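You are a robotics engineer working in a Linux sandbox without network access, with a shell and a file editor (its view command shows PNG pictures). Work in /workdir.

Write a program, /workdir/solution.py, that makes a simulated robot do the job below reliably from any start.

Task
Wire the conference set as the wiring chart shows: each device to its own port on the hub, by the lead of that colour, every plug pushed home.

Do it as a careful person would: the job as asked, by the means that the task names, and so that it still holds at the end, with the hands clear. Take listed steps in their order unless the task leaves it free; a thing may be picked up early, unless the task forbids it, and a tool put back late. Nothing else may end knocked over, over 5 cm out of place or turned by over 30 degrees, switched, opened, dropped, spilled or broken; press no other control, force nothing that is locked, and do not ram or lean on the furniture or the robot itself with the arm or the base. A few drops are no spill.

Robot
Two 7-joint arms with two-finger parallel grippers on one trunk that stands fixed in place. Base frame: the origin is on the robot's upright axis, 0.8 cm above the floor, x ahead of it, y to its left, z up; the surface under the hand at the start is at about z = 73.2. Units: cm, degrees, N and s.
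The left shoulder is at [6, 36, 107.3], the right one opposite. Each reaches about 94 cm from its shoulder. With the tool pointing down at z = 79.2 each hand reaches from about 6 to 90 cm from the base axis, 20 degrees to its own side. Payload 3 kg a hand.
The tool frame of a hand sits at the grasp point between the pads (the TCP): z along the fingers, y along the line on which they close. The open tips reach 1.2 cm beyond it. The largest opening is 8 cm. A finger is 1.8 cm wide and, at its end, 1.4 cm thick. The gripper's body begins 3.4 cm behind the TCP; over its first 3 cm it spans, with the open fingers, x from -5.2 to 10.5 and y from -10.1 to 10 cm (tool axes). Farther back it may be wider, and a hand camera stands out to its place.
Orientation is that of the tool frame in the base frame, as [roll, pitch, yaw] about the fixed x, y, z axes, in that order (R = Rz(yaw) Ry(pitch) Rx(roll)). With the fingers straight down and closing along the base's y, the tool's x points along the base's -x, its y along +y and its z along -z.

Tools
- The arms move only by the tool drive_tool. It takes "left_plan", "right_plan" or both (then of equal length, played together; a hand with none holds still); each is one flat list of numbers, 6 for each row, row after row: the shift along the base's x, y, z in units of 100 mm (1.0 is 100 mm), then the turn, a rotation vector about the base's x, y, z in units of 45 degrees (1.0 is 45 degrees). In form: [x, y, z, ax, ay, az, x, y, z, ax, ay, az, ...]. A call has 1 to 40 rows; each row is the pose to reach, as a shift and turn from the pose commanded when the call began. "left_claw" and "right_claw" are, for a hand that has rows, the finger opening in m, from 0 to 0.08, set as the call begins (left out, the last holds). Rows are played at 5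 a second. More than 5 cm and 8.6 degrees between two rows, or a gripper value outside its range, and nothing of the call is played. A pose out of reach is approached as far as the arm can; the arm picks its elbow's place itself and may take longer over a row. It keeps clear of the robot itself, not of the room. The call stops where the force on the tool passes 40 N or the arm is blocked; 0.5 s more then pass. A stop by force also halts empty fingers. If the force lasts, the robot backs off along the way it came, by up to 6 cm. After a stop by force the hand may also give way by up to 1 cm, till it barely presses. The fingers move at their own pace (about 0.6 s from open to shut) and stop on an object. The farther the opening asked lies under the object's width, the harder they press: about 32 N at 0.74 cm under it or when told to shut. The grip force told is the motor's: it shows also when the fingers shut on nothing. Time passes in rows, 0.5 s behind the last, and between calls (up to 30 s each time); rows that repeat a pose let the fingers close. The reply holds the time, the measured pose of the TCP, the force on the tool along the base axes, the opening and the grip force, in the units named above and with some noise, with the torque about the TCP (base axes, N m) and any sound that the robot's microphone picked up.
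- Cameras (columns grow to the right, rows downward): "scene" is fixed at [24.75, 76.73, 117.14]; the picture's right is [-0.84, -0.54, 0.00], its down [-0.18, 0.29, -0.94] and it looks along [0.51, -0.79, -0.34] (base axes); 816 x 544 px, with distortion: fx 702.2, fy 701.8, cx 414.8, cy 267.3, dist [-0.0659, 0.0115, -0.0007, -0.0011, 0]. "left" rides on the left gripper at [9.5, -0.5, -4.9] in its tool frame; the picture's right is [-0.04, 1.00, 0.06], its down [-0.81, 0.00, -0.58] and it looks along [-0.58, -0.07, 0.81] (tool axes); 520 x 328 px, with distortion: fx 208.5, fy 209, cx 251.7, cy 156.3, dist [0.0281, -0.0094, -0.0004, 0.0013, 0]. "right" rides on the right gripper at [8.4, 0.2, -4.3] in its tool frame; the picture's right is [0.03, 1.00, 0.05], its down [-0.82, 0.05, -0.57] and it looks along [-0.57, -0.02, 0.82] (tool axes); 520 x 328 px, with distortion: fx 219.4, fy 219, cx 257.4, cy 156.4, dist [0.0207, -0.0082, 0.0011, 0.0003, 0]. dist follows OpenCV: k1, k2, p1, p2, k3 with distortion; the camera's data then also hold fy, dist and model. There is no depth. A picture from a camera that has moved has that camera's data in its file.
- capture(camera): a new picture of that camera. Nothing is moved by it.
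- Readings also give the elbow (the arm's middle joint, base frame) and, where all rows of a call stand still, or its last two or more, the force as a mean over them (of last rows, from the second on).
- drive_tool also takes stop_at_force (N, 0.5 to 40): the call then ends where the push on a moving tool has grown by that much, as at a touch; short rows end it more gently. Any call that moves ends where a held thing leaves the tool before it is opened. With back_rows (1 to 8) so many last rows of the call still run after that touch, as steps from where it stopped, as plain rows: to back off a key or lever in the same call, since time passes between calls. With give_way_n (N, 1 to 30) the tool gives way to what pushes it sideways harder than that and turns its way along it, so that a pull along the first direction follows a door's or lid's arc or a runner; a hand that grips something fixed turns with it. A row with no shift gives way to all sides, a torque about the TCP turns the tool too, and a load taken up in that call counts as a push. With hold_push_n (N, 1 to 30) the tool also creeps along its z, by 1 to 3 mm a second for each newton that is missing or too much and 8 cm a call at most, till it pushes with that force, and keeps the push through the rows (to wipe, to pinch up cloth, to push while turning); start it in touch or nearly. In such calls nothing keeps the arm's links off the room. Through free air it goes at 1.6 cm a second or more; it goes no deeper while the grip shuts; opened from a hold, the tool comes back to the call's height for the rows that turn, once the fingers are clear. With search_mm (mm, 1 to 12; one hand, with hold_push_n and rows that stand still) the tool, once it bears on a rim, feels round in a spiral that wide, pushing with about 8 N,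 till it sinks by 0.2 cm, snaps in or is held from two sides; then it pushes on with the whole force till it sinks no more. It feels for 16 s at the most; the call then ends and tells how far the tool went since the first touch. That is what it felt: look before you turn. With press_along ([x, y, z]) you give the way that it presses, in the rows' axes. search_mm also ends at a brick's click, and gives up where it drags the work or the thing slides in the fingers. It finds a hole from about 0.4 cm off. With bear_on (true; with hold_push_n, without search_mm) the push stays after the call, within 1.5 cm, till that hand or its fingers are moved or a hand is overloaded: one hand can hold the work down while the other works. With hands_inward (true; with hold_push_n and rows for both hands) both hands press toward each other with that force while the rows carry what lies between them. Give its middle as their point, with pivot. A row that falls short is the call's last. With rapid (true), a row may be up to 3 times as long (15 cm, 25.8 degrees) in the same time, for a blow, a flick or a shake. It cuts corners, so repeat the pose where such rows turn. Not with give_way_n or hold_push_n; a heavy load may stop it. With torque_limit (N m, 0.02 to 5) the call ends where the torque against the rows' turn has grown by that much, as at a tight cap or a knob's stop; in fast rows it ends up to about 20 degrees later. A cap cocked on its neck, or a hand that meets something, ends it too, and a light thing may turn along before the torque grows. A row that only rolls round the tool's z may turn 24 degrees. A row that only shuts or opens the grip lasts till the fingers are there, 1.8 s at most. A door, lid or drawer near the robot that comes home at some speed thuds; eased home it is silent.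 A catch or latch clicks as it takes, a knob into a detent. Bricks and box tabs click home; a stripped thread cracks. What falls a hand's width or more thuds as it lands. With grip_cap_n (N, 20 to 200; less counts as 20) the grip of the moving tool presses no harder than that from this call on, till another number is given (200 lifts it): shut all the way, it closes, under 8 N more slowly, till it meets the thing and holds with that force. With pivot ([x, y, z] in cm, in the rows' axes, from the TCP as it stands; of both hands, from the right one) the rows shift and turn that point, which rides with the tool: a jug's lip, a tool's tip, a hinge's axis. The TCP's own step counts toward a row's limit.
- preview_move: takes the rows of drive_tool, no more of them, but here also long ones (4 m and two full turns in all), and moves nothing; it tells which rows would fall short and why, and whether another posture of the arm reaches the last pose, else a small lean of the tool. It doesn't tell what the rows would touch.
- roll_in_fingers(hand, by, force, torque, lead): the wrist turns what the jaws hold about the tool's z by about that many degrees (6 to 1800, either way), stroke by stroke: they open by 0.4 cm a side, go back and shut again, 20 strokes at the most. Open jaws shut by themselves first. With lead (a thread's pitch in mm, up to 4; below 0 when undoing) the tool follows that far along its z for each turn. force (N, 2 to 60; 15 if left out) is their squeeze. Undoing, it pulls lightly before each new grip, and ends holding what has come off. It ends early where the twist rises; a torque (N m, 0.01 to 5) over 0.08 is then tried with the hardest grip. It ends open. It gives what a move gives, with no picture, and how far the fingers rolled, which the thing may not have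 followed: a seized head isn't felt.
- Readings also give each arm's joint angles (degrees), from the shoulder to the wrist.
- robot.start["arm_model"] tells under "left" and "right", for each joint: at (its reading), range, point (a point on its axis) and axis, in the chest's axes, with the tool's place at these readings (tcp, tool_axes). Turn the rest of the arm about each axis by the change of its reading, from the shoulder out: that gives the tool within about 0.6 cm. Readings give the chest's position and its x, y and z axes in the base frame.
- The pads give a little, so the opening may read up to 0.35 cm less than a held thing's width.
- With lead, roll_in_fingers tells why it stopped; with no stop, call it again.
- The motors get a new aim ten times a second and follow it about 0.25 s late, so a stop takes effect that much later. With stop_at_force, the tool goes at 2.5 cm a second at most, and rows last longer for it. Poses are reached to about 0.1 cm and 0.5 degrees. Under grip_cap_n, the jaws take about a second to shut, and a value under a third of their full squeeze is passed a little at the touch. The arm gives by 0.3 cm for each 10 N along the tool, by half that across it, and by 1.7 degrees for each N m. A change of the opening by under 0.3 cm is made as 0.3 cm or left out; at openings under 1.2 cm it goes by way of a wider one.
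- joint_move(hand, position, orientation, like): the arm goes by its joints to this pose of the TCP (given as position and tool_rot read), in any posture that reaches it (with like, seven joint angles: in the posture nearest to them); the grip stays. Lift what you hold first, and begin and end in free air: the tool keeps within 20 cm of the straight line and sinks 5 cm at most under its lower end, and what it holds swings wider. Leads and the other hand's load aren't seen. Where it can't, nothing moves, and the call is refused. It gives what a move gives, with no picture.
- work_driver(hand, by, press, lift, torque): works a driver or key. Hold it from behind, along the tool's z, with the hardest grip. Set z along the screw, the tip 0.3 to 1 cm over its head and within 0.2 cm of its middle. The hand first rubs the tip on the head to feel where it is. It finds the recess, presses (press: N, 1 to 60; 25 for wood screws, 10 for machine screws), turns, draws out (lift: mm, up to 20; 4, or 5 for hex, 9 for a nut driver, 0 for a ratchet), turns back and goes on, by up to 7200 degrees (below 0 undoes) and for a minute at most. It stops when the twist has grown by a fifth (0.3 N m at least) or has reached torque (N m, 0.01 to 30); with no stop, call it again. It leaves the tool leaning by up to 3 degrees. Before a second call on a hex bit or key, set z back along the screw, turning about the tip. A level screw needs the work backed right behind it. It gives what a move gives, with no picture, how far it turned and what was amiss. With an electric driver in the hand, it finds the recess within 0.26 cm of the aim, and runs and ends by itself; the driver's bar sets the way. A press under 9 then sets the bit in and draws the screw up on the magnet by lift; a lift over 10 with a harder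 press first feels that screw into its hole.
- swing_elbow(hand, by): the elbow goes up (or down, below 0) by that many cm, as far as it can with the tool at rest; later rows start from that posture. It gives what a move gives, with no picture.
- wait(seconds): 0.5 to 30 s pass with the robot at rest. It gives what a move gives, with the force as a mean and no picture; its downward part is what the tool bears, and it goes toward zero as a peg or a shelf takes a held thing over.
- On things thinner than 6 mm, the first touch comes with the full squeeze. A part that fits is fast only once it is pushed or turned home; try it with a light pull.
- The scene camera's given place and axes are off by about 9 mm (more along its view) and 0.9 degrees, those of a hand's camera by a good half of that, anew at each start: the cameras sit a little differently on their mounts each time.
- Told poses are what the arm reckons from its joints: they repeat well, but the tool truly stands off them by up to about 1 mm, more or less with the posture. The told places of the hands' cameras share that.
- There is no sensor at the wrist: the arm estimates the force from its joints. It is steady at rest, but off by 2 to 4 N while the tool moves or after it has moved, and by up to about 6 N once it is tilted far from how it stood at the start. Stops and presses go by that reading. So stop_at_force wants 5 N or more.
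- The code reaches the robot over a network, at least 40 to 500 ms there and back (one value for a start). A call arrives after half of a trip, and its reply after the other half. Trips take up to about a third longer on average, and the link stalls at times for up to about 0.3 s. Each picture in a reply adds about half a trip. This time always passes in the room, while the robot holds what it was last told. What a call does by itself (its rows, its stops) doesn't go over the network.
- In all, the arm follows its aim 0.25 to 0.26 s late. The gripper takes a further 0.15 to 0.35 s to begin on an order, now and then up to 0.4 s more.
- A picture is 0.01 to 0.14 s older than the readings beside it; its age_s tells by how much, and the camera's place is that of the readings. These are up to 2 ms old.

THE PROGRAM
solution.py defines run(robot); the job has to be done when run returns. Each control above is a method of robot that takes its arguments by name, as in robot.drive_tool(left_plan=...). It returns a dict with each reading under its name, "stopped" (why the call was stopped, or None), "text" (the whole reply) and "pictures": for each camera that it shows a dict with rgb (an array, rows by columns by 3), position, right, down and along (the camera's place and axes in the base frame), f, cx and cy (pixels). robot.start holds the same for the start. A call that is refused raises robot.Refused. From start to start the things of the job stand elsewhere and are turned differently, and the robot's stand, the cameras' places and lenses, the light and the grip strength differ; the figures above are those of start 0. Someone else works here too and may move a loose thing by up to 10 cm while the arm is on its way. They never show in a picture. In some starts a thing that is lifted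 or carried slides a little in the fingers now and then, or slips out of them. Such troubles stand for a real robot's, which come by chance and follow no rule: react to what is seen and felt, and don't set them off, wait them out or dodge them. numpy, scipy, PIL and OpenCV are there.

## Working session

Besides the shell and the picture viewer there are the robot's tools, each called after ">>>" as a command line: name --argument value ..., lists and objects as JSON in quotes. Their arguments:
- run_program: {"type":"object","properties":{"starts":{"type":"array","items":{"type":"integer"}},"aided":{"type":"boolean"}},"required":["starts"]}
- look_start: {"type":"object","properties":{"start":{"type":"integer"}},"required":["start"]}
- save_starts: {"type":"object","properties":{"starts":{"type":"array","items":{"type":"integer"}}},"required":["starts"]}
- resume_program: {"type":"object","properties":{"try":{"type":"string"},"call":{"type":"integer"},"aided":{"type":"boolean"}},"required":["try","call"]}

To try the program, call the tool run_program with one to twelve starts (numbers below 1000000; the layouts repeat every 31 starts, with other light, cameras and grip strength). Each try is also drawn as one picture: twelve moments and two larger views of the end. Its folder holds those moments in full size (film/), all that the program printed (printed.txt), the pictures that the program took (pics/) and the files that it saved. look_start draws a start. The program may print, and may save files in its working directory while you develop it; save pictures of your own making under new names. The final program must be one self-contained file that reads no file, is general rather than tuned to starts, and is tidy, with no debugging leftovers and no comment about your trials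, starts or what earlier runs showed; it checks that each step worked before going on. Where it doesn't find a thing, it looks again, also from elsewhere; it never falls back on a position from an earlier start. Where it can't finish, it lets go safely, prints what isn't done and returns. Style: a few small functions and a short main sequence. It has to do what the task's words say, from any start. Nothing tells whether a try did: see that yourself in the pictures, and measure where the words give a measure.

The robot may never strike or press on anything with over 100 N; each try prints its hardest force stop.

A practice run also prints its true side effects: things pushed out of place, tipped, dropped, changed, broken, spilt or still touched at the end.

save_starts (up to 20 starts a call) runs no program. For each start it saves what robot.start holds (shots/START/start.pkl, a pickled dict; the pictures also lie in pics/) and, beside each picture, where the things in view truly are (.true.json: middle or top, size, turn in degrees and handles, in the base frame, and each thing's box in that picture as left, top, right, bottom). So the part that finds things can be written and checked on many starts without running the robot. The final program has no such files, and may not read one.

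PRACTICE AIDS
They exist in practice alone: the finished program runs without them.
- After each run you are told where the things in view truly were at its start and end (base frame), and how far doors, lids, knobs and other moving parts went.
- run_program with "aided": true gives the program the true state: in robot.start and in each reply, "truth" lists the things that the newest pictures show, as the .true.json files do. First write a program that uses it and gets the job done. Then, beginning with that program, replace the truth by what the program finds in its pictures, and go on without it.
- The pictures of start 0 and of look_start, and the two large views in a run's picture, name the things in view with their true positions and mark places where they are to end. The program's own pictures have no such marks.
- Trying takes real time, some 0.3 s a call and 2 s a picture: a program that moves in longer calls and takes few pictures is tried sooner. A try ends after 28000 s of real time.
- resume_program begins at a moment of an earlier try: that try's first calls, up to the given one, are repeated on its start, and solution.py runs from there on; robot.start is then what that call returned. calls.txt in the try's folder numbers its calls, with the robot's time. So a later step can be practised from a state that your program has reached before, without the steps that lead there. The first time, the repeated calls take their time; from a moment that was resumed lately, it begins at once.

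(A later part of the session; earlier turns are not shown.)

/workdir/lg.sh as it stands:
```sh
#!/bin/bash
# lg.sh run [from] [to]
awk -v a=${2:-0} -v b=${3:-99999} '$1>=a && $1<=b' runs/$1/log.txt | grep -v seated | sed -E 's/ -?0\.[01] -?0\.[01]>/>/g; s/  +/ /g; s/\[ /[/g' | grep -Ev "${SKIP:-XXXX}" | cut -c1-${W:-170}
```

>>> run_program --starts '[31,33,35,36,38,39]' --aided true

```text
start 31: the program ran to its end; ended at 1539 s after 868 calls; force stops 2, the hardest at 46 N; side effects: none; picture: runs/017_start31/film.png
truly, at the start (base frame, cm): yellow lead middle [71.4, -23.1, 73.5]; yellow plug middle [71.8, -5.3, 73.9], turned -8.0 degrees; yellow plug middle [66.9, -40.2, 73.9], turned 172.0 degrees; black lead middle [70.2, 13.5, 73.5]; black plug middle [68.8, 31.1, 73.9], turned -2.0 degrees; black plug middle [67.4, -3.9, 73.9], turned 178.0 degrees; red lead middle [80.1, 24.3, 73.5]; red plug middle [81.0, 41.9, 73.8], turned -8.0 degrees; red plug middle [76.0, 7.3, 73.8], turned 172.0 degrees; blue lead middle [58.3, -14.2, 73.5]; blue plug middle [60.1, 3.3, 73.8], turned -13.0 degrees; blue plug middle [52.4, -30.8, 73.8], turned 167.0 degrees; speakerphone middle [82.4, -19.5, 76.3], turned -98.0 degrees; camera stand middle [79.3, -33.6, 80.5], turned -113.0 degrees; conference hub middle [84.0, 0.9, 76.6], turned -101.0 degrees; network box middle [88.6, 19.1, 76.4], turned -96.0 degrees
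truly, at the end (base frame, cm): yellow lead middle [72.6, 13.8, 74.8]; yellow plug middle [79.9, 4.2, 76.6], turned -101.0 degrees; yellow plug middle [82.7, 20.3, 76.7], turned -101.0 degrees; black lead middle [75.9, 23.8, 75.1]; black plug middle [85.2, 35.4, 76.6], turned -103.0 degrees; black plug middle [80.7, 9.6, 76.6], turned -101.0 degrees; red lead middle [68.1, -17.8, 75.0]; red plug middle [77.7, -6.4, 76.7], turned -98.0 degrees; red plug middle [72.1, -32.1, 76.8], turned -108.0 degrees; blue lead middle [68.2, -8.1, 74.7]; blue plug middle [78.8, -1.0, 76.6], turned -100.0 degrees; blue plug middle [75.7, -18.2, 76.6], turned -100.0 degrees; camera stand middle [79.1, -34.0, 80.5], turned -104.0 degrees; power unit middle [92.2, 34.1, 76.4], turned -100.0 degrees; speakerphone middle [82.7, -19.4, 76.3], turned -100.0 degrees; desk calendar middle [101.7, -58.3, 79.8], turned -134.0 degrees

start 33: the program ran to its end; ended at 1819 s after 1019 calls; force stops 3, the hardest at 40 N; side effects: none; picture: runs/017_start33/film.png
truly, at the start (base frame, cm): yellow lead middle [65.7, -4.7, 74.8]; yellow plug middle [58.2, 11.3, 75.1], turned 12.0 degrees; yellow plug middle [70.8, -21.4, 75.1], turned -158.0 degrees; black lead middle [59.4, 39.2, 74.7]; black plug middle [52.4, 55.4, 75.0], turned 17.0 degrees; black plug middle [62.4, 21.9, 75.0], turned -163.0 degrees; red lead middle [68.6, 38.8, 74.7]; red plug middle [66.0, 56.2, 75.0], turned 2.0 degrees; red plug middle [67.1, 21.3, 75.0], turned -178.0 degrees; blue lead middle [68.3, -3.3, 74.7]; blue plug middle [71.9, 13.9, 75.0], turned -15.0 degrees; blue plug middle [61.5, -19.8, 75.0], turned 175.0 degrees
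truly, at the end (base frame, cm): yellow lead middle [65.3, 27.9, 75.9]; yellow plug middle [74.3, 36.9, 77.8], turned -86.0 degrees; yellow plug middle [75.5, 20.3, 77.8], turned -86.0 degrees; black lead middle [66.0, 36.8, 75.9]; black plug middle [73.1, 49.1, 77.8], turned -85.0 degrees; black plug middle [74.9, 25.7, 77.8], turned -87.0 degrees; red lead middle [69.6, -3.6, 76.1]; red plug middle [77.8, -15.5, 78.0], turned -85.0 degrees; red plug middle [76.1, 9.5, 77.9], turned -84.0 degrees; blue lead middle [67.3, 5.2, 75.8]; blue plug middle [75.7, 14.9, 77.8], turned -86.0 degrees; blue plug middle [77.0, -3.0, 77.8], turned -87.0 degrees; power unit middle [80.2, 49.6, 77.6], turned -86.0 degrees; network box middle [81.1, 37.4, 77.6], turned -86.0 degrees; conference hub middle [82.6, 18.1, 77.8], turned -86.0 degrees
setback: the blue plug missed its socket in the speaker box
setback: the left hand met something
setback: the red plug missed its socket in the camera box

start 35: the program ran to its end; ended at 1720 s after 891 calls; force stops 1, the hardest at 40 N; side effects: none; picture: runs/017_start35/film.png
truly, at the start (base frame, cm): yellow lead middle [79.1, -10.1, 74.6]; yellow plug middle [72.6, 5.9, 75.0], turned 23.0 degrees; yellow plug middle [86.6, -26.5, 75.0], turned -157.0 degrees; black lead middle [60.4, 31.1, 74.6]; black plug middle [52.0, 46.6, 74.9], turned 22.0 degrees; black plug middle [64.9, 14.2, 74.9], turned -158.0 degrees; red lead middle [64.2, 38.7, 74.6]; red plug middle [57.9, 55.1, 74.9], turned 14.0 degrees; red plug middle [66.3, 21.3, 74.9], turned -168.0 degrees; blue lead middle [70.0, -10.5, 74.6]; blue plug middle [59.0, 3.2, 74.9], turned 32.0 degrees; blue plug middle [77.5, -26.4, 74.9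], turned -148.0 degrees
truly, at the end (base frame, cm): yellow lead middle [63.5, 28.0, 76.0]; yellow plug middle [71.0, 38.3, 77.8], turned -76.0 degrees; yellow plug middle [74.7, 22.8, 77.7], turned -77.0 degrees; black lead middle [63.1, 38.7, 76.0]; black plug middle [67.3, 52.8, 77.7], turned -78.0 degrees; black plug middle [73.3, 28.0, 77.7], turned -78.0 degrees; red lead middle [73.6, -2.6, 75.9]; red plug middle [77.0, 12.2, 77.7], turned -75.0 degrees; red plug middle [83.1, -14.7, 77.8], turned -83.0 degrees; blue lead middle [69.8, 6.7, 75.9]; blue plug middle [75.8, 17.5, 77.7], turned 104.0 degrees; blue plug middle [80.0, -0.4, 77.8], turned 103.0 degrees; power unit middle [74.2, 54.4, 77.4], turned -77.0 degrees; network box middle [77.7, 39.9, 77.4], turned -77.0 degrees; conference hub middle [82.0, 21.8, 77.6], turned -77.0 degrees; wiring chart middle [98.9, 33.4, 87.6], turned -82.0 degrees
setback: a move was refused: row 1 steps farther than a row can; nothing moved
setback: the left hand fell short
setback: the left hand fell short
setback: the left hand fell short
setback: the left hand fell short
setback: the left hand fell short

start 36: the program ran to its end; ended at 2628 s after 1170 calls; force stops 2, the hardest at 52 N; side effects: none; picture: runs/017_start36/film.png
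truly, at the start (base frame, cm): yellow lead middle [78.9, -11.0, 74.2]; yellow plug middle [73.6, 5.7, 74.6], turned 15.0 degrees; yellow plug middle [82.5, -28.5, 74.6], turned -165.0 degrees; black lead middle [65.1, 31.2, 74.2]; black plug middle [62.1, 48.4, 74.6], turned 4.0 degrees; black plug middle [64.8, 13.6, 74.6], turned -176.0 degrees; red lead middle [70.0, 43.8, 74.2]; red plug middle [73.7, 61.3, 74.5], turned -8.0 degrees; red plug middle [69.1, 26.7, 74.5], turned 172.0 degrees; blue lead middle [74.2, -10.5, 74.2]; blue plug middle [66.3, 5.2, 74.5], turned 20.0 degrees; blue plug middle [78.3, -27.6, 74.5], turned -160.0 degrees; network box middle [80.3, 38.1, 77.1], turned -70.0 degrees; power unit middle [77.4, 51.0, 77.1], turned -79.0 degrees
truly, at the end (base frame, cm): yellow lead middle [68.3, 27.1, 75.6]; yellow plug middle [75.2, 37.4, 77.4], turned -82.0 degrees; yellow plug middle [77.8, 19.3, 77.4], turned -83.0 degrees; black lead middle [67.9, 36.6, 75.6]; black plug middle [73.1, 50.4, 77.3], turned -83.0 degrees; black plug middle [76.8, 24.7, 77.3], turned -83.0 degrees; red lead middle [73.7, -4.8, 76.1]; red plug middle [82.8, -18.1, 77.5], turned -82.0 degrees; red plug middle [79.0, 8.5, 77.3], turned -81.0 degrees; blue lead middle [70.9, 3.9, 75.4]; blue plug middle [80.1, -3.7, 77.4], turned -83.0 degrees; blue plug middle [78.3, 13.9, 77.3], turned -82.0 degrees; power unit middle [80.2, 51.4, 77.1], turned -82.0 degrees; network box middle [82.0, 38.4, 77.1], turned -82.0 degrees; conference hub middle [85.0, 17.6, 77.3], turned -82.0 degrees
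not done: the blue lead is not pushed home in the speaker box

start 38: the program ran to its end; ended at 1996 s after 1104 calls; force stops 3, the hardest at 41 N; side effects: none; picture: runs/017_start38/film.png
truly, at the start (base frame, cm): yellow lead middle [71.4, -28.1, 73.6]; yellow plug middle [69.8, -10.3, 73.9], turned -1.0 degrees; yellow plug middle [68.9, -45.6, 73.9], turned 179.0 degrees; black lead middle [70.8, 12.4, 73.7]; black plug middle [72.0, 29.9, 73.9], turned -12.0 degrees; black plug middle [65.6, -4.4, 73.9], turned 170.0 degrees; red lead middle [75.6, 18.7, 73.7]; red plug middle [75.0, 36.3, 73.8], turned -4.0 degrees; red plug middle [72.2, 1.5, 73.8], turned 175.0 degrees; blue lead middle [66.4, -37.3, 73.5]; blue plug middle [65.2, -20.3, 73.8], turned 7.0 degrees; blue plug middle [69.6, -54.9, 73.8], turned -173.0 degrees; speakerphone middle [80.5, -26.8, 76.3], turned -99.0 degrees; camera stand middle [78.3, -41.9, 80.5], turned -95.0 degrees; conference hub middle [81.7, -6.8, 76.6], turned -98.0 degrees; power unit middle [86.5, 23.2, 76.4], turned -99.0 degrees
truly, at the end (base frame, cm): yellow lead middle [70.7, 6.1, 74.8]; yellow plug middle [81.3, 12.7, 76.7], turned -99.0 degrees; yellow plug middle [78.6, -3.5, 76.7], turned -99.0 degrees; black lead middle [73.2, 14.2, 74.9]; black plug middle [83.0, 23.9, 76.7], turned -101.0 degrees; black plug middle [79.3, 1.8, 76.6], turned -100.0 degrees; red lead middle [67.3, -26.5, 75.1]; red plug middle [76.6, -14.2, 76.7], turned -99.0 degrees; red plug middle [71.4, -40.9, 76.8], turned -98.0 degrees; blue lead middle [66.6, -16.5, 74.8]; blue plug middle [77.5, -8.9, 76.7], turned -98.0 degrees; blue plug middle [74.7, -25.7, 76.8], turned -101.0 degrees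; camera stand middle [78.5, -42.0, 80.5], turned -99.0 degrees; speakerphone middle [81.6, -26.9, 76.3], turned -100.0 degrees; power unit middle [89.9, 22.7, 76.4], turned -100.0 degrees
setback: the left hand met something

start 39: the program ran to its end; ended at 3281 s after 1650 calls; force stops 0; side effects: none; picture: runs/017_start39/film.png
truly, at the start (base frame, cm): yellow lead middle [79.0, -7.7, 73.8]; yellow plug middle [73.3, 9.1, 74.2], turned 12.0 degrees; yellow plug middle [80.7, -25.4, 74.2], turned -168.0 degrees; black lead middle [71.2, 49.9, 73.8]; black plug middle [76.8, 66.6, 74.1], turned -9.0 degrees; black plug middle [71.1, 32.1, 74.1], turned 171.0 degrees; red lead middle [71.4, 41.8, 73.9]; red plug middle [64.5, 58.6, 74.1], turned 11.0 degrees; red plug middle [70.8, 24.3, 74.1], turned -169.0 degrees; blue lead middle [70.1, -5.9, 73.8]; blue plug middle [65.2, 11.0, 74.1], turned 9.0 degrees; blue plug middle [70.9, -23.4, 74.1], turned -171.0 degrees; network box middle [84.5, 40.4, 76.6], turned -73.0 degrees
truly, at the end (base frame, cm): yellow lead middle [70.8, 29.0, 74.8]; yellow plug middle [78.3, 39.6, 77.0], turned -81.0 degrees; yellow plug middle [81.3, 21.1, 76.9], turned -81.0 degrees; black lead middle [71.7, 38.4, 75.2]; black plug middle [80.0, 26.4, 76.9], turned -82.0 degrees; black plug middle [75.9, 52.9, 76.9], turned -80.0 degrees; red lead middle [79.9, -4.5, 76.0]; red plug middle [82.8, 10.4, 76.9], turned -80.0 degrees; red plug middle [86.7, -14.1, 77.1], turned -82.0 degrees; blue lead middle [74.5, 5.0, 75.0]; blue plug middle [81.8, 15.7, 76.9], turned -80.0 degrees; blue plug middle [84.5, -3.1, 77.0], turned -80.0 degrees; power unit middle [82.9, 54.1, 76.6], turned -81.0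 degrees; network box middle [85.1, 40.7, 76.6], turned -81.0 degrees
setback: the blue plug missed its socket in the speaker box
setback: the blue plug missed its socket in the speaker box
setback: the blue plug missed its socket in the speaker box
setback: the blue plug missed its socket in the speaker box
setback: the blue plug missed its socket in the speaker box
setback: the red lead was not gripped as planned
setback: the red lead was not gripped as planned
setback: the red lead was not gripped as planned
setback: the red lead was not gripped as planned
not done: the blue lead is not pushed home in the hub box
```

```bash
cd /workdir; for s in 31 33 35 36 38 39; do echo == $s; ./lg.sh 017_start$s | grep -E "hoist|fetch|SETB|WOUND|EVENT" | sed -E 's/#[0-9]+ //; s/<([-0-9]+)\.[0-9]+ ([-0-9]+)\.[0-9]+ 0\.[0-9]+\|([-0-9]+)[^>]*>/\1,\2,\3/g; s/stopped in row [0-9]+ //; s/the force on the tool passed its limit//; s/\(the readings.*//; s/is at the shoulder//g' | cut -c1-125; done
```

```text
== 31
 240 EVENT [] (right hand):  at 46 N 
 261 fetch red 17,39,91 to 9,35,91 left 1.30 [-4. 0.]
 299 hoist red 8,35,105 to 13,-22,-80 left 1.45
 364 hoist black 7,26,94 to 7,42,100 left 1.45
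 540 hoist red 5,12,109 to 13,-16,90 right 1.45
 600 hoist yellow 18,-43,-88 to 7,14,90 right 1.45
 663 hoist yellow 7,14,97 to 9,38,90 left 1.45
 838 hoist red 13,-16,92 to 5,14,110 right 1.45
 894 hoist red 5,13,109 to 5,6,-100 left 1.45
1070 hoist red 5,5,-102 to 7,-30,-90 left 1.45
1126 hoist red 7,-30,-96 to 7,-30,-90 left 1.45
1188 hoist red 7,-30,-96 to 7,-30,-90 left 1.45
1250 hoist red 7,-29,-97 to 7,-30,-90 left 1.45
1312 hoist red 7,-30,-95 to 7,-30,-90 left 1.45
1415 EVENT [] (right hand):  at 44 N 
== 33
 229 EVENT [] (right hand):  at 40 N 
 250 fetch red 15,4,-91 to 4,9,-91 left 1.30 [4. 0.]
 288 hoist red 4,9,-105 to 5,-26,-110 left 1.45
 464 hoist red 5,-25,-109 to 5,-26,-100 left 1.45
 525 hoist red 5,-25,-100 to 5,-26,-100 left 1.45
 586 hoist red 11,7,68 to 5,-16,110 right 1.45
 645 hoist yellow 5,-4,97 to 7,10,90 right 1.45
 704 hoist yellow 6,6,82 to 9,38,90 left 1.45
 877 hoist red 4,-15,109 to 5,16,-100 left 1.45
 956 hoist blue 6,-35,-97 to 7,-38,-90 left 1.45
1111 EVENT [] (right hand):  at 40 N 
1120 SETBACK the blue plug missed its socket in the speaker box
1204 hoist red 4,15,-99 to 7,-38,-90 left 1.45
1262 hoist red 7,-38,-89 to 7,-38,-90 left 1.45
1324 hoist red 7,-38,-89 to 7,-38,-90 left 1.45
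1342 EVENT [] (left hand): the held thing left the tool; the commanded pose is now the measured one <6.89 -38.32 5.55|-86.0 1
1342 SETBACK the left hand met something
1363 hoist red 7,-38,-89 to 7,-38,-90 left 1.45
1425 hoist red 7,-38,-90 to 7,-38,-90 left 1.45
1487 fetch red 6,-4,103 to 9,-3,78 right 1.45 [-0. 0.]
1591 fetch red 7,-34,-107 to 7,-34,-82 left 1.45 [-0. 0.]
1675 EVENT [] (right hand):  at 40 N 
1706 SETBACK the red plug missed its socket in the camera box
== 35
 121 EVENT [] (left hand):  at 40 N 
 285 fetch red 14,38,90 to 12,35,90 left 1.30 [-4. 1.]
 325 hoist red 11,35,100 to 7,-34,-90 left 1.45
 393 hoist black 6,31,98 to 9,44,90 left 1.45
 431 WOUND left True [-150. -34. 132. 136. 30. 22. 63.] <51.04 58.84 80.81|103.8 14.1 -0.2>
 576 fetch yellow 17,-13,99 to 13,-14,49 left 1.30 [-4. 1.]
 623 hoist yellow 13,-13,59 to 9,42,90 left 1.45
 647 WOUND left False [-94. -58. 78. 89. 44. 97. 70.] <62.63 16.67 118.00|81.5 13.8 0.0>
 659 WOUND left True [-124. -66. 109. 131. 73. 49. 40.] <51.58 56.86 80.93|103.5 14.0 0.0>
 812 hoist red 6,-33,-89 to 5,18,-110 left 1.45
 836 WOUND left False [-95. -28. 106. 106. 44. 66. -80.] <63.80 10.87 107.35|-75.9 14.0 0.1>
 854 WOUND left True [-127. -30. 130. 136. 62. 42. -143.] <53.27 33.74 80.80|-96.5 13.9 0.0>
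 880 hoist blue 3,-12,108 to 5,-36,-100 left 1.45
 908 EVENT ['(row 15: joint 3, 7 at its end (1 ); short by 1.1 cm and 1.0 degrees)'] None <6.00 -9.09 33.66|109.8 13.8 -0.2>
 908 SETBACK a move was refused: row 1 steps farther than a row can; nothing moved
 947 hoist blue 11,-18,102 to 7,-48,-90 right 1.45
1021 EVENT ['(row 14: joint 3, 7 at its end (1 ); short by 1.1 cm and 7.0 degrees)'] None <5.84 -12.24 18.16|109.9 7.5 -0.5>
1021 SETBACK the left hand fell short
1056 EVENT ['(row 12: joint 3, 7 at its end (1 ); short by 1.2 cm and 7.0 degrees)'] None <6.03 -12.34 18.30|109.9 7.9 -0.3>
1056 SETBACK the left hand fell short
1092 EVENT ['(row 12: joint 3, 7 at its end (1 ); short by 1.2 cm and 7.0 degrees)'] None <6.08 -12.25 18.25|109.9 8.4 -0.2>
1092 SETBACK the left hand fell short
1127 EVENT ['(row 12: joint 3, 7 at its end (1 ); short by 1.2 cm and 7.0 degrees)'] None <6.07 -12.25 18.29|110.1 7.9 -0.6>
1127 SETBACK the left hand fell short
1163 EVENT ['(row 12: joint 3, 7 at its end (1 ); short by 1.3 cm and 7.0 degrees)'] None <6.10 -12.20 18.33|110.3 7.7 -0.6>
1163 SETBACK the left hand fell short
1184 hoist blue 5,-13,103 to 5,12,100 right 1.45
1244 hoist blue 9,-22,-89 to 5,6,-110 left 1.45
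1270 WOUND left False [-88. 21. 76. 87. -7. 92. -108.] <59.88 55.87 121.62|-96.4 14.1 -0.1>
1275 WOUND left True [-107. 12. 105. 125. 3. 60. -100.] <57.68 36.76 105.30|-96.5 13.8 0.0>
1306 hoist red 15,51,79 to 5,-36,-100 left 1.45
1335 WOUND left False [-81. -21. 82. 101. 33. 76. -61.] <62.99 19.52 120.79|-56.3 14.0 -0.2>
1342 WOUND left True [-105. -42. 121. 84. 51. 71. -78.] <64.93 -5.19 104.45|-87.0 13.9 0.1>
1383 WOUND left False [-98. -73. 108. 105. 69. 66. 70.] <64.28 15.64 82.20|85.4 7.8 -0.1>
1395 WOUND left True [-113. -78. 116. 77. 67. 53. 13.] <75.91 5.09 80.69|13.9 15.5 0.0>
1493 hoist blue 5,5,-113 to 5,-36,-100 left 1.45
1514 WOUND left False [-96. -16. 101. 94. 30. 82. -88.] <62.74 15.84 120.41|-90.3 13.9 0.3>
1520 WOUND left True [-105. -42. 121. 84. 51. 71. -78.] <64.90 -5.21 104.44|-86.6 14.1 -0.2>
1560 WOUND left False [-91. -70. 109. 107. 69. 61. 48.] <61.52 8.94 82.24|57.5 7.7 0.2>
1572 WOUND left True [-110. -76. 116. 87. 71. 50. 5.] <74.61 10.44 80.62|14.0 15.8 0.3>
1609 fetch blue 6,-28,-111 to 7,-29,-86 left 1.45 [-0. 0.]
== 36
 337 hoist red 25,44,71 to 7,-32,-90 left 1.45
 409 hoist black 12,33,86 to 9,46,90 left 1.45
 624 fetch yellow 17,-10,98 to 4,-14,98 left 1.30 [-6. 3.]
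 676 hoist yellow 6,-15,99 to 9,-4,90 right 1.95
 743 hoist yellow 9,-3,96 to 9,-4,90 right 1.45
 813 hoist yellow 9,-3,89 to 9,-4,90 right 1.45
 882 hoist yellow 9,-3,90 to 9,-4,90 right 1.45
 952 fetch yellow 11,-36,-90 to 9,-22,-90 right 1.45 [0. -0.]
1157 hoist red 7,-32,-67 to 5,4,-100 left 1.45
1233 hoist blue 9,-11,83 to 7,-48,-90 right 1.45
1302 hoist blue 7,-47,-87 to 7,-48,-90 right 1.45
1372 hoist blue 7,-47,-88 to 7,-48,-90 right 1.45
1440 hoist blue 7,-47,-87 to 7,-48,-90 right 1.45
1509 hoist blue 7,-47,-86 to 7,-48,-90 right 1.45
1578 fetch blue 6,-14,99 to 7,-15,49 right 1.45 [-0. -0.]
1697 fetch blue 7,-28,-110 to 7,-30,-85 left 1.45 [-0. 0.]
1750 fetch blue 8,-28,-108 to 7,-29,-83 left 1.45 [-0. 0.]
1803 fetch blue 8,-28,-107 to 7,-30,-82 left 1.45 [-0. 0.]
1855 fetch blue 8,-29,-107 to 7,-29,-82 left 1.45 [-0. 0.]
2000 EVENT [] (right hand):  at 40 N 
2031 EVENT [] (right hand):  at 52 N 
2062 hoist red 5,4,-99 to 7,-32,-90 left 1.45
2128 hoist red 7,-31,-91 to 7,-48,-90 right 1.45
2194 hoist red 7,-47,-88 to 7,-48,-90 right 1.45
2263 hoist red 7,-47,-90 to 7,-48,-90 right 1.45
2332 hoist red 7,-47,-91 to 7,-48,-90 right 1.45
2400 fetch red 7,-13,86 to 7,-13,61 right 1.45 [-0. 0.]
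== 38
 226 EVENT [] (right hand):  at 40 N 
 246 hoist red 13,41,94 to 7,-22,-90 left 1.45
 307 hoist black 12,33,98 to 7,52,90 left 1.45
 476 hoist red 8,11,90 to 7,-4,90 right 1.45
 533 fetch yellow 16,-5,99 to 12,-8,99 right 1.30 [-4. 0.]
 572 hoist yellow 11,-7,97 to 5,24,110 right 1.45
 629 hoist yellow 5,24,112 to 5,22,110 right 1.45
 690 hoist yellow 5,22,115 to 5,24,110 right 1.45
 750 hoist yellow 5,24,112 to 5,22,110 right 1.45
 811 fetch yellow 17,-8,-71 to 12,-8,-71 left 1.30 [4. 0.]
 885 EVENT [] (right hand):  at 41 N 
 977 hoist red 7,-3,91 to 5,24,110 right 1.45
1033 hoist red 5,23,111 to 5,24,110 right 1.45
1092 hoist red 4,23,113 to 5,24,110 right 1.45
1152 hoist red 4,23,111 to 5,24,110 right 1.45
1212 hoist red 4,24,109 to 5,4,-100 left 1.45
1273 hoist blue 23,-49,-70 to 13,-38,-80 right 1.45
1330 hoist blue 12,-37,-82 to 13,-38,-80 right 1.45
1389 hoist blue 13,-37,-83 to 13,-38,-80 right 1.45
1448 hoist blue 13,-37,-84 to 13,-38,-80 right 1.45
1506 hoist blue 13,-37,-84 to 13,-38,-80 right 1.45
1661 EVENT [] (right hand):  at 41 N 
1697 hoist red 5,3,-102 to 7,-20,-90 left 1.45
1711 EVENT [] (left hand): the held thing left the tool; the commanded pose is now the measured one <5.53 3.29 6.41|-93.7 14.
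1711 SETBACK the left hand met something
1731 hoist red 5,2,-93 to 7,-20,-90 left 1.45
1806 hoist red 6,-20,-87 to 7,-52,-90 right 1.45
== 39
 257 EVENT ['(row 1: the arm is stretched; short by 0.3 cm and 0.0 degrees)'] None <22.64 -20.72 4.49|-0.1 17.3 -0.0>
 260 EVENT ['(row 1: the arm is stretched; short by 0.3 cm and 0.0 degrees)'] None <22.64 -20.81 4.54|-0.1 17.3 -0.0>
 263 EVENT ['(row 3: the arm is stretched; short by 0.4 cm and 0.0 degrees)'] None <22.65 -20.81 4.54|-0.1 17.3 -0.0>
 266 EVENT ['(row 1: the arm is stretched; short by 0.3 cm and 0.0 degrees)'] None <22.72 -20.87 4.64|-0.1 17.4 -0.0>
 268 EVENT ['(row 1: the arm is stretched; short by 0.3 cm and 0.0 degrees)'] None <22.78 -21.02 4.62|-0.1 17.4 -0.0>
 271 EVENT ['(row 1: the arm is stretched; short by 0.3 cm and 0.0 degrees)'] None <22.79 -21.02 4.69|-0.1 17.4 -0.0>
 274 EVENT ['(row 1: the arm is stretched; short by 0.3 cm and 0.0 degrees)'] None <22.81 -21.09 4.76|-0.1 17.4 -0.0>
 276 EVENT ['(row 1: the arm is stretched; short by 0.3 cm and 0.0 degrees)'] None <22.81 -21.09 4.76|-0.1 17.4 -0.0>
 279 EVENT ['(row 1: the arm is stretched; short by 0.3 cm and 0.0 degrees)'] None <22.85 -21.13 4.83|-0.1 17.4 -0.0>
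 281 EVENT ['(row 1: the arm is stretched; short by 0.3 cm and 0.0 degrees)'] None <22.88 -21.24 4.88|-0.1 17.4 -0.0>
 284 EVENT ['(row 1: the arm is stretched; short by 0.3 cm and 0.0 degrees)'] None <22.89 -21.24 4.88|-0.1 17.4 -0.0>
 286 EVENT ['(row 1: the arm is stretched; short by 0.3 cm and 0.0 degrees)'] None <22.92 -21.31 4.96|-0.1 17.4 -0.0>
 289 EVENT ['(row 1: the arm is stretched; short by 0.3 cm and 0.0 degrees)'] None <22.94 -21.40 4.94|-0.1 17.4 -0.0>
 291 EVENT ['(row 1: the arm is stretched; short by 0.3 cm and 0.0 degrees)'] None <22.98 -21.46 5.04|-0.1 17.5 -0.0>
 294 EVENT ['(row 1: the arm is stretched; short by 0.3 cm and 0.0 degrees)'] None <22.98 -21.46 5.04|-0.1 17.5 -0.0>
 296 EVENT ['(row 1: the arm is stretched; short by 0.3 cm and 0.0 degrees)'] None <23.01 -21.60 5.04|-0.1 17.4 -0.0>
 299 EVENT ['(row 1: the arm is stretched; short by 0.3 cm and 0.0 degrees)'] None <23.02 -21.60 5.17|0.3 17.6 0.5>
 302 EVENT ['(row 1: the arm is stretched; short by 0.3 cm and 0.0 degrees)'] None <23.12 -21.66 5.14|0.3 17.6 0.5>
 304 EVENT ['(row 1: the arm is stretched; short by 0.3 cm and 0.0 degrees)'] None <23.11 -21.73 5.21|0.3 17.6 0.5>
 374 hoist red 13,7,-89 to 5,-30,-100 left 1.45
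 435 fetch black 15,14,-109 to 12,19,-109 left 1.30 [-4. 1.]
 481 hoist black 12,19,-103 to 7,44,90 left 1.45
 552 hoist black 6,43,86 to 7,44,90 left 1.45
 618 hoist black 7,43,89 to 7,44,90 left 1.45
 684 hoist black 7,43,89 to 7,44,90 left 1.45
 751 fetch black 8,8,-78 to 7,11,-78 left 1.30 [4. 0.]
 796 fetch black 7,11,-79 to 7,11,-54 left 1.30 [4. 0.]
 842 fetch black 6,11,-62 to 9,12,-62 left 1.30 [4. 0.]
1016 hoist yellow 13,-8,88 to 7,2,90 right 1.45
1079 hoist yellow 8,-33,-82 to 7,2,90 right 1.95
1146 hoist yellow 6,-31,-88 to 13,38,90 left 1.45
1215 hoist yellow 13,38,91 to 13,38,90 left 1.45
1282 hoist yellow 13,38,93 to 13,38,90 left 1.45
1487 hoist red 4,-15,-68 to 5,4,-100 left 1.45
1555 hoist blue 6,-5,90 to 7,-16,90 right 1.45
1619 hoist blue 7,-16,90 to 7,-16,90 right 1.45
1684 hoist blue 7,-16,92 to 7,-16,90 right 1.45
1749 hoist blue 7,-16,94 to 7,-16,90 right 1.45
1813 hoist blue 7,-16,95 to 7,-16,90 right 1.45
1878 fetch blue 7,-16,96 to 7,-16,46 right 1.45 [-0. 0.]
2059 EVENT ['(row 2: the arm is stretched; short by 0.4 cm and 0.0 degrees)'] None <22.24 -20.68 4.32|-0.3 15.9 -0.1>
2062 EVENT ['(row 3: the arm is stretched; short by 0.3 cm and 0.0 degrees)'] None <22.26 -20.76 4.41|-0.3 15.9 -0.0>
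2066 EVENT ['(row 1: the arm is stretched; short by 0.3 cm and 0.0 degrees)'] None <22.26 -20.76 4.44|-0.4 15.9 -0.0>
2069 EVENT ['(row 1: the arm is stretched; short by 0.3 cm and 0.0 degrees)'] None <22.27 -20.77 4.47|-0.3 15.9 -0.0>
2075 EVENT ['(row 2: the arm is stretched; short by 0.3 cm and 0.0 degrees)'] None <22.34 -20.79 4.50|-0.4 16.1 0.5>
2078 EVENT ['(row 2: the arm is stretched; short by 0.4 cm and 0.0 degrees)'] None <22.36 -20.82 4.50|-0.3 15.9 0.5>
2082 EVENT ['(row 1: the arm is stretched; short by 0.3 cm and 0.0 degrees)'] None <22.36 -20.84 4.51|-0.3 15.9 0.4>
2086 EVENT ['(row 1: the arm is stretched; short by 0.3 cm and 0.0 degrees)'] None <22.33 -20.89 4.52|-0.4 15.8 0.5>
2090 EVENT ['(row 1: the arm is stretched; short by 0.3 cm and 0.0 degrees)'] None <22.32 -20.90 4.54|-0.3 15.7 0.5>
2095 EVENT ['(row 1: the arm is stretched; short by 0.3 cm and 0.0 degrees)'] None <22.33 -20.95 4.54|-0.5 15.9 0.4>
2099 EVENT ['(row 1: the arm is stretched; short by 0.3 cm and 0.0 degrees)'] None <22.34 -21.01 4.55|-0.3 15.7 0.4>
2102 EVENT ['(row 2: the arm is stretched; short by 0.3 cm and 0.0 degrees)'] None <22.37 -21.00 4.66|-0.5 15.8 0.4>
2121 EVENT ['(row 5: the arm is stretched; short by 0.0 cm and 0.0 degrees)'] None <22.38 -21.07 4.80|-0.0 16.2 -0.8>
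2129 SETBACK the blue plug missed its socket in the speaker box
2195 EVENT ['(row 2: the arm is stretched; short by 0.4 cm and 0.0 degrees)'] None <22.23 -20.59 4.29|-0.2 16.0 0.0>
2198 EVENT ['(row 2: the arm is stretched; short by 0.3 cm and 0.0 degrees)'] None <22.27 -20.66 4.35|-0.2 16.0 0.0>
2200 EVENT ['(row 2: the arm is stretched; short by 0.3 cm and 0.0 degrees)'] None <22.30 -20.73 4.40|-0.2 16.0 0.0>
2203 EVENT ['(row 2: the arm is stretched; short by 0.3 cm and 0.0 degrees)'] None <22.34 -20.83 4.42|-0.2 16.0 0.0>
2207 EVENT ['(row 1: the arm is stretched; short by 0.4 cm and 0.0 degrees)'] None <22.34 -20.82 4.42|-0.2 16.0 0.0>
2214 EVENT ['(row 1: the arm is stretched; short by 0.3 cm and 0.0 degrees)'] None <22.45 -20.99 4.51|-0.3 16.3 0.1>
2220 EVENT ['(row 1: the arm is stretched; short by 0.3 cm and 0.0 degrees)'] None <22.45 -20.99 4.52|-0.3 16.2 0.1>
2223 EVENT ['(row 1: the arm is stretched; short by 0.3 cm and 0.0 degrees)'] None <22.46 -21.06 4.55|-0.3 16.2 0.1>
2227 EVENT ['(row 2: the arm is stretched; short by 0.3 cm and 0.0 degrees)'] None <22.46 -21.06 4.55|-0.3 16.2 0.1>
2231 EVENT ['(row 1: the arm is stretched; short by 0.3 cm and 0.0 degrees)'] None <22.46 -21.06 4.55|-0.3 16.2 0.1>
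2235 EVENT ['(row 1: the arm is stretched; short by 0.3 cm and 0.0 degrees)'] None <22.46 -21.08 4.57|-0.3 16.1 0.2>
2238 EVENT ['(row 1: the arm is stretched; short by 0.3 cm and 0.0 degrees)'] None <22.45 -21.12 4.64|-0.3 16.1 0.1>
2256 EVENT ['(row 5: the arm is stretched; short by 0.0 cm and 0.0 degrees)'] None <22.50 -21.13 4.73|-0.2 16.5 -0.1>
2265 SETBACK the blue plug missed its socket in the speaker box
2331 EVENT ['(row 2: the arm is stretched; short by 0.3 cm and 0.0 degrees)'] None <22.30 -20.55 4.44|-0.4 16.2 -0.0>
2334 EVENT ['(row 2: the arm is stretched; short by 0.3 cm and 0.0 degrees)'] None <22.25 -20.65 4.42|-0.4 16.1 -0.0>
2337 EVENT ['(row 3: the arm is stretched; short by 0.3 cm and 0.0 degrees)'] None <22.33 -20.70 4.41|-0.4 16.2 -0.0>
2340 EVENT ['(row 3: the arm is stretched; short by 0.3 cm and 0.0 degrees)'] None <22.39 -20.78 4.51|-0.4 16.3 0.1>
2344 EVENT ['(row 1: the arm is stretched; short by 0.3 cm and 0.0 degrees)'] None <22.44 -20.78 4.58|-0.4 16.4 0.1>
2349 EVENT ['(row 1: the arm is stretched; short by 0.3 cm and 0.0 degrees)'] None <22.44 -20.87 4.57|-0.3 16.3 0.1>
2352 EVENT ['(row 2: the arm is stretched; short by 0.3 cm and 0.0 degrees)'] None <22.44 -20.88 4.55|-0.3 16.4 0.4>
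2370 EVENT ['(row 5: the arm is stretched; short by 0.0 cm and 0.0 degrees)'] None <22.53 -20.92 4.57|-0.3 16.8 0.5>
2379 SETBACK the blue plug missed its socket in the speaker box
2446 EVENT ['(row 2: the arm is stretched; short by 0.3 cm and 0.0 degrees)'] None <22.24 -20.54 4.34|-0.3 16.1 -0.1>
2449 EVENT ['(row 3: the arm is stretched; short by 0.3 cm and 0.0 degrees)'] None <22.29 -20.61 4.35|-0.3 16.1 -0.0>
2452 EVENT ['(row 3: the arm is stretched; short by 0.3 cm and 0.0 degrees)'] None <22.37 -20.65 4.48|-0.3 16.3 -0.0>
2454 EVENT ['(row 2: the arm is stretched; short by 0.3 cm and 0.0 degrees)'] None <22.37 -20.76 4.48|-0.3 16.3 -0.0>
2457 EVENT ['(row 2: the arm is stretched; short by 0.3 cm and 0.0 degrees)'] None <22.39 -20.75 4.56|-0.3 16.3 -0.0>
2463 EVENT ['(row 2: the arm is stretched; short by 0.4 cm and 0.0 degrees)'] None <22.38 -20.94 4.54|-0.3 16.2 -0.0>
2466 EVENT ['(row 1: the arm is stretched; short by 0.3 cm and 0.0 degrees)'] None <22.39 -20.95 4.58|-0.3 16.1 -0.0>
2470 EVENT ['(row 1: the arm is stretched; short by 0.3 cm and 0.0 degrees)'] None <22.42 -20.99 4.60|-0.3 16.1 -0.0>
2474 EVENT ['(row 2: the arm is stretched; short by 0.4 cm and 0.0 degrees)'] None <22.40 -21.00 4.66|-0.3 16.0 -0.0>
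2477 EVENT ['(row 1: the arm is stretched; short by 0.3 cm and 0.0 degrees)'] None <22.40 -21.00 4.67|-0.3 16.1 0.0>
2481 EVENT ['(row 1: the arm is stretched; short by 0.3 cm and 0.0 degrees)'] None <22.40 -21.00 4.67|-0.3 16.0 0.1>
2484 EVENT ['(row 1: the arm is stretched; short by 0.3 cm and 0.0 degrees)'] None <22.41 -21.02 4.69|-0.4 15.9 0.5>
2488 EVENT ['(row 1: the arm is stretched; short by 0.3 cm and 0.0 degrees)'] None <22.41 -21.03 4.70|-0.4 15.9 0.5>
2506 EVENT ['(row 5: the arm is stretched; short by 0.0 cm and 0.0 degrees)'] None <22.44 -20.95 4.34|-0.4 16.2 0.5>
2514 SETBACK the blue plug missed its socket in the speaker box
2580 EVENT ['(row 2: the arm is stretched; short by 0.3 cm and 0.0 degrees)'] None <22.31 -20.46 4.31|-0.1 16.4 -0.0>
2583 EVENT ['(row 3: the arm is stretched; short by 0.4 cm and 0.0 degrees)'] None <22.36 -20.56 4.27|-0.1 16.4 -0.0>
2586 EVENT ['(row 2: the arm is stretched; short by 0.3 cm and 0.0 degrees)'] None <22.35 -20.67 4.32|-0.1 16.4 -0.0>
2588 EVENT ['(row 2: the arm is stretched; short by 0.3 cm and 0.0 degrees)'] None <22.36 -20.70 4.35|-0.1 16.2 -0.0>
2591 EVENT ['(row 2: the arm is stretched; short by 0.4 cm and 0.0 degrees)'] None <22.37 -20.72 4.34|-0.1 16.2 -0.0>
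2593 EVENT ['(row 2: the arm is stretched; short by 0.3 cm and 0.0 degrees)'] None <22.39 -20.72 4.54|0.0 16.3 0.0>
2597 EVENT ['(row 1: the arm is stretched; short by 0.3 cm and 0.0 degrees)'] None <22.39 -20.74 4.55|0.0 16.2 0.1>
2600 EVENT ['(row 1: the arm is stretched; short by 0.3 cm and 0.0 degrees)'] None <22.40 -20.72 4.54|0.0 16.3 0.1>
2604 EVENT ['(row 2: the arm is stretched; short by 0.3 cm and 0.0 degrees)'] None <22.40 -20.73 4.54|0.0 16.2 0.1>
2607 EVENT ['(row 2: the arm is stretched; short by 0.4 cm and 0.0 degrees)'] None <22.39 -20.74 4.55|0.1 16.2 0.2>
2611 EVENT ['(row 2: the arm is stretched; short by 0.4 cm and 0.0 degrees)'] None <22.38 -20.78 4.55|0.0 16.1 0.1>
2614 EVENT ['(row 2: the arm is stretched; short by 0.3 cm and 0.0 degrees)'] None <22.38 -20.78 4.55|0.0 16.2 0.1>
2618 EVENT ['(row 2: the arm is stretched; short by 0.4 cm and 0.0 degrees)'] None <22.45 -20.75 4.49|0.1 16.5 0.5>
2623 EVENT ['(row 2: the arm is stretched; short by 0.3 cm and 0.0 degrees)'] None <22.47 -20.75 4.51|0.1 16.4 0.4>
2638 EVENT ['(row 2: the arm is stretched; short by 0.0 cm and 0.0 degrees)'] None <22.51 -20.88 4.48|0.1 16.5 0.4>
2647 SETBACK the blue plug missed its socket in the speaker box
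2681 hoist red 4,4,-96 to 5,-30,-100 left 1.45
2696 SETBACK the red lead was not gripped as planned
2719 hoist red 4,4,-97 to 5,-30,-100 left 1.45
2784 hoist red 5,-29,-97 to 5,-30,-100 left 1.45
2804 SETBACK the red lead was not gripped as planned
2829 hoist red 5,-29,-98 to 5,-30,-100 left 1.45
2849 SETBACK the red lead was not gripped as planned
2872 hoist red 5,-29,-98 to 5,-30,-100 left 1.45
2891 SETBACK the red lead was not gripped as planned
3082 EVENT ['(row 2: the arm is stretched; short by 0.3 cm and 0.0 degrees)'] None <22.34 -20.88 4.29|-0.3 16.0 0.2>
3084 EVENT ['(row 2: the arm is stretched; short by 0.3 cm and 0.0 degrees)'] None <22.36 -20.91 4.26|-0.3 16.0 0.2>
3087 EVENT ['(row 2: the arm is stretched; short by 0.3 cm and 0.0 degrees)'] None <22.37 -20.96 4.26|-0.2 16.0 0.2>
3090 EVENT ['(row 2: the arm is stretched; short by 0.3 cm and 0.0 degrees)'] None <22.37 -21.03 4.28|-0.3 15.9 0.3>
3094 EVENT ['(row 2: the arm is stretched; short by 0.3 cm and 0.0 degrees)'] None <22.37 -21.09 4.29|-0.3 15.9 0.2>
3098 EVENT ['(row 2: the arm is stretched; short by 0.3 cm and 0.0 degrees)'] None <22.35 -21.19 4.30|-0.2 15.7 0.2>
3102 EVENT ['(row 2: the arm is stretched; short by 0.4 cm and 0.0 degrees)'] None <22.39 -21.21 4.30|-0.2 15.8 0.4>
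3106 EVENT ['(row 2: the arm is stretched; short by 0.3 cm and 0.0 degrees)'] None <22.39 -21.21 4.30|-0.2 15.8 0.4>
3109 EVENT ['(row 1: the arm is stretched; short by 0.3 cm and 0.0 degrees)'] None <22.39 -21.21 4.30|-0.1 15.8 0.4>
3115 EVENT ['(row 1: the arm is stretched; short by 0.3 cm and 0.0 degrees)'] None <22.42 -21.24 4.27|-0.1 15.9 0.5>
3121 EVENT ['(row 2: the arm is stretched; short by 0.3 cm and 0.0 degrees)'] None <22.45 -21.39 4.31|-0.2 15.8 0.4>
3143 EVENT ['(row 5: the arm is stretched; short by 0.0 cm and 0.0 degrees)'] None <22.51 -21.39 4.29|-0.6 16.0 1.7>
3172 EVENT ['(row 2: the arm is stretched; short by 0.3 cm and 0.0 degrees)'] None <22.57 -21.18 4.28|-1.0 15.9 2.8>
3176 EVENT ['(row 1: the arm is stretched; short by 0.3 cm and 0.0 degrees)'] None <22.58 -21.18 4.28|-1.0 15.9 2.9>
3179 EVENT ['(row 1: the arm is stretched; short by 0.3 cm and 0.0 degrees)'] None <22.57 -21.19 4.28|-0.9 15.9 2.9>
3186 EVENT ['(row 2: the arm is stretched; short by 0.3 cm and 0.0 degrees)'] None <22.57 -21.18 4.27|-0.9 15.9 2.8>
3189 EVENT ['(row 2: the arm is stretched; short by 0.3 cm and 0.0 degrees)'] None <22.57 -21.18 4.27|-0.9 15.9 2.8>
3193 EVENT ['(row 1: the arm is stretched; short by 0.3 cm and 0.0 degrees)'] None <22.57 -21.19 4.27|-0.8 15.9 2.8>
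3202 EVENT ['(row 1: the arm is stretched; short by 0.3 cm and 0.0 degrees)'] None <22.53 -21.27 4.31|-0.9 15.8 2.8>
3215 EVENT ['(row 2: the arm is stretched; short by 0.0 cm and 0.0 degrees)'] None <22.63 -21.45 4.30|-0.8 16.2 2.5>
3216 EVENT ['(row 2: the arm is stretched; short by 0.3 cm and 0.0 degrees)'] None <22.64 -21.46 4.31|-0.8 16.1 2.5>
3217 EVENT ['(row 4: the arm is stretched; short by 0.3 cm and 0.0 degrees)'] None <22.66 -21.47 4.30|-0.8 16.2 2.5>
3219 EVENT ['(row 5: the arm is stretched; short by 0.3 cm and 0.0 degrees)'] None <22.66 -21.48 4.30|-0.8 16.1 2.5>
3221 EVENT ['(row 5: the arm is stretched; short by 0.4 cm and 0.0 degrees)'] None <22.66 -21.49 4.30|-0.7 16.1 2.5>
3222 EVENT ['(row 4: the arm is stretched; short by 0.3 cm and 0.0 degrees)'] None <22.67 -21.53 4.31|-0.7 16.1 2.5>
3224 EVENT ['(row 5: the arm is stretched; short by 0.3 cm and 0.0 degrees)'] None <22.67 -21.53 4.31|-0.7 16.1 2.5>
3226 EVENT ['(row 4: the arm is stretched; short by 0.3 cm and 0.0 degrees)'] None <22.65 -21.63 4.32|-0.6 16.0 2.5>
3228 EVENT ['(row 5: the arm is stretched; short by 0.3 cm and 0.0 degrees)'] None <22.67 -21.65 4.33|-0.7 15.9 2.5>
3230 EVENT ['(row 4: the arm is stretched; short by 0.3 cm and 0.0 degrees)'] None <22.67 -21.66 4.33|-0.7 16.0 2.5>
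3231 EVENT ['(row 5: the arm is stretched; short by 0.3 cm and 0.0 degrees)'] None <22.66 -21.71 4.32|-0.6 15.9 2.5>
3233 EVENT ['(row 4: the arm is stretched; short by 0.3 cm and 0.0 degrees)'] None <22.68 -21.71 4.32|-0.7 15.9 2.5>
3234 EVENT ['(row 4: the arm is stretched; short by 0.3 cm and 0.0 degrees)'] None <22.65 -21.78 4.32|-0.6 15.8 2.4>
3236 EVENT ['(row 5: the arm is stretched; short by 0.4 cm and 0.0 degrees)'] None <22.63 -21.84 4.32|-0.7 15.8 2.5>
3238 EVENT ['(row 5: the arm is stretched; short by 0.3 cm and 0.0 degrees)'] None <22.68 -21.86 4.32|-0.7 15.8 2.5>
3240 EVENT ['(row 4: the arm is stretched; short by 0.4 cm and 0.0 degrees)'] None <22.70 -21.88 4.30|-0.7 15.8 2.5>
3241 EVENT ['(row 4: the arm is stretched; short by 0.3 cm and 0.0 degrees)'] None <22.70 -21.88 4.30|-0.7 15.8 2.5>
3243 EVENT ['(row 4: the arm is stretched; short by 0.3 cm and 0.0 degrees)'] None <22.70 -21.88 4.30|-0.6 15.8 2.5>
3246 EVENT ['(row 1: the arm is stretched; short by 0.3 cm and 0.0 degrees)'] None <22.73 -21.93 4.30|-0.6 15.8 2.5>
3248 EVENT ['(row 4: the arm is stretched; short by 0.4 cm and 0.0 degrees)'] None <22.74 -21.93 4.30|-0.6 15.9 2.5>
3250 EVENT ['(row 5: the arm is stretched; short by 0.3 cm and 0.0 degrees)'] None <22.74 -21.93 4.30|-0.6 15.9 2.5>
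3251 EVENT ['(row 5: the arm is stretched; short by 0.4 cm and 0.0 degrees)'] None <22.75 -21.94 4.31|-0.6 15.9 2.6>
3253 EVENT ['(row 4: the arm is stretched; short by 0.3 cm and 0.0 degrees)'] None <22.76 -21.97 4.31|-0.6 15.9 2.6>
3255 EVENT ['(row 4: the arm is stretched; short by 0.3 cm and 0.0 degrees)'] None <22.77 -21.99 4.31|-0.6 15.9 2.6>
```

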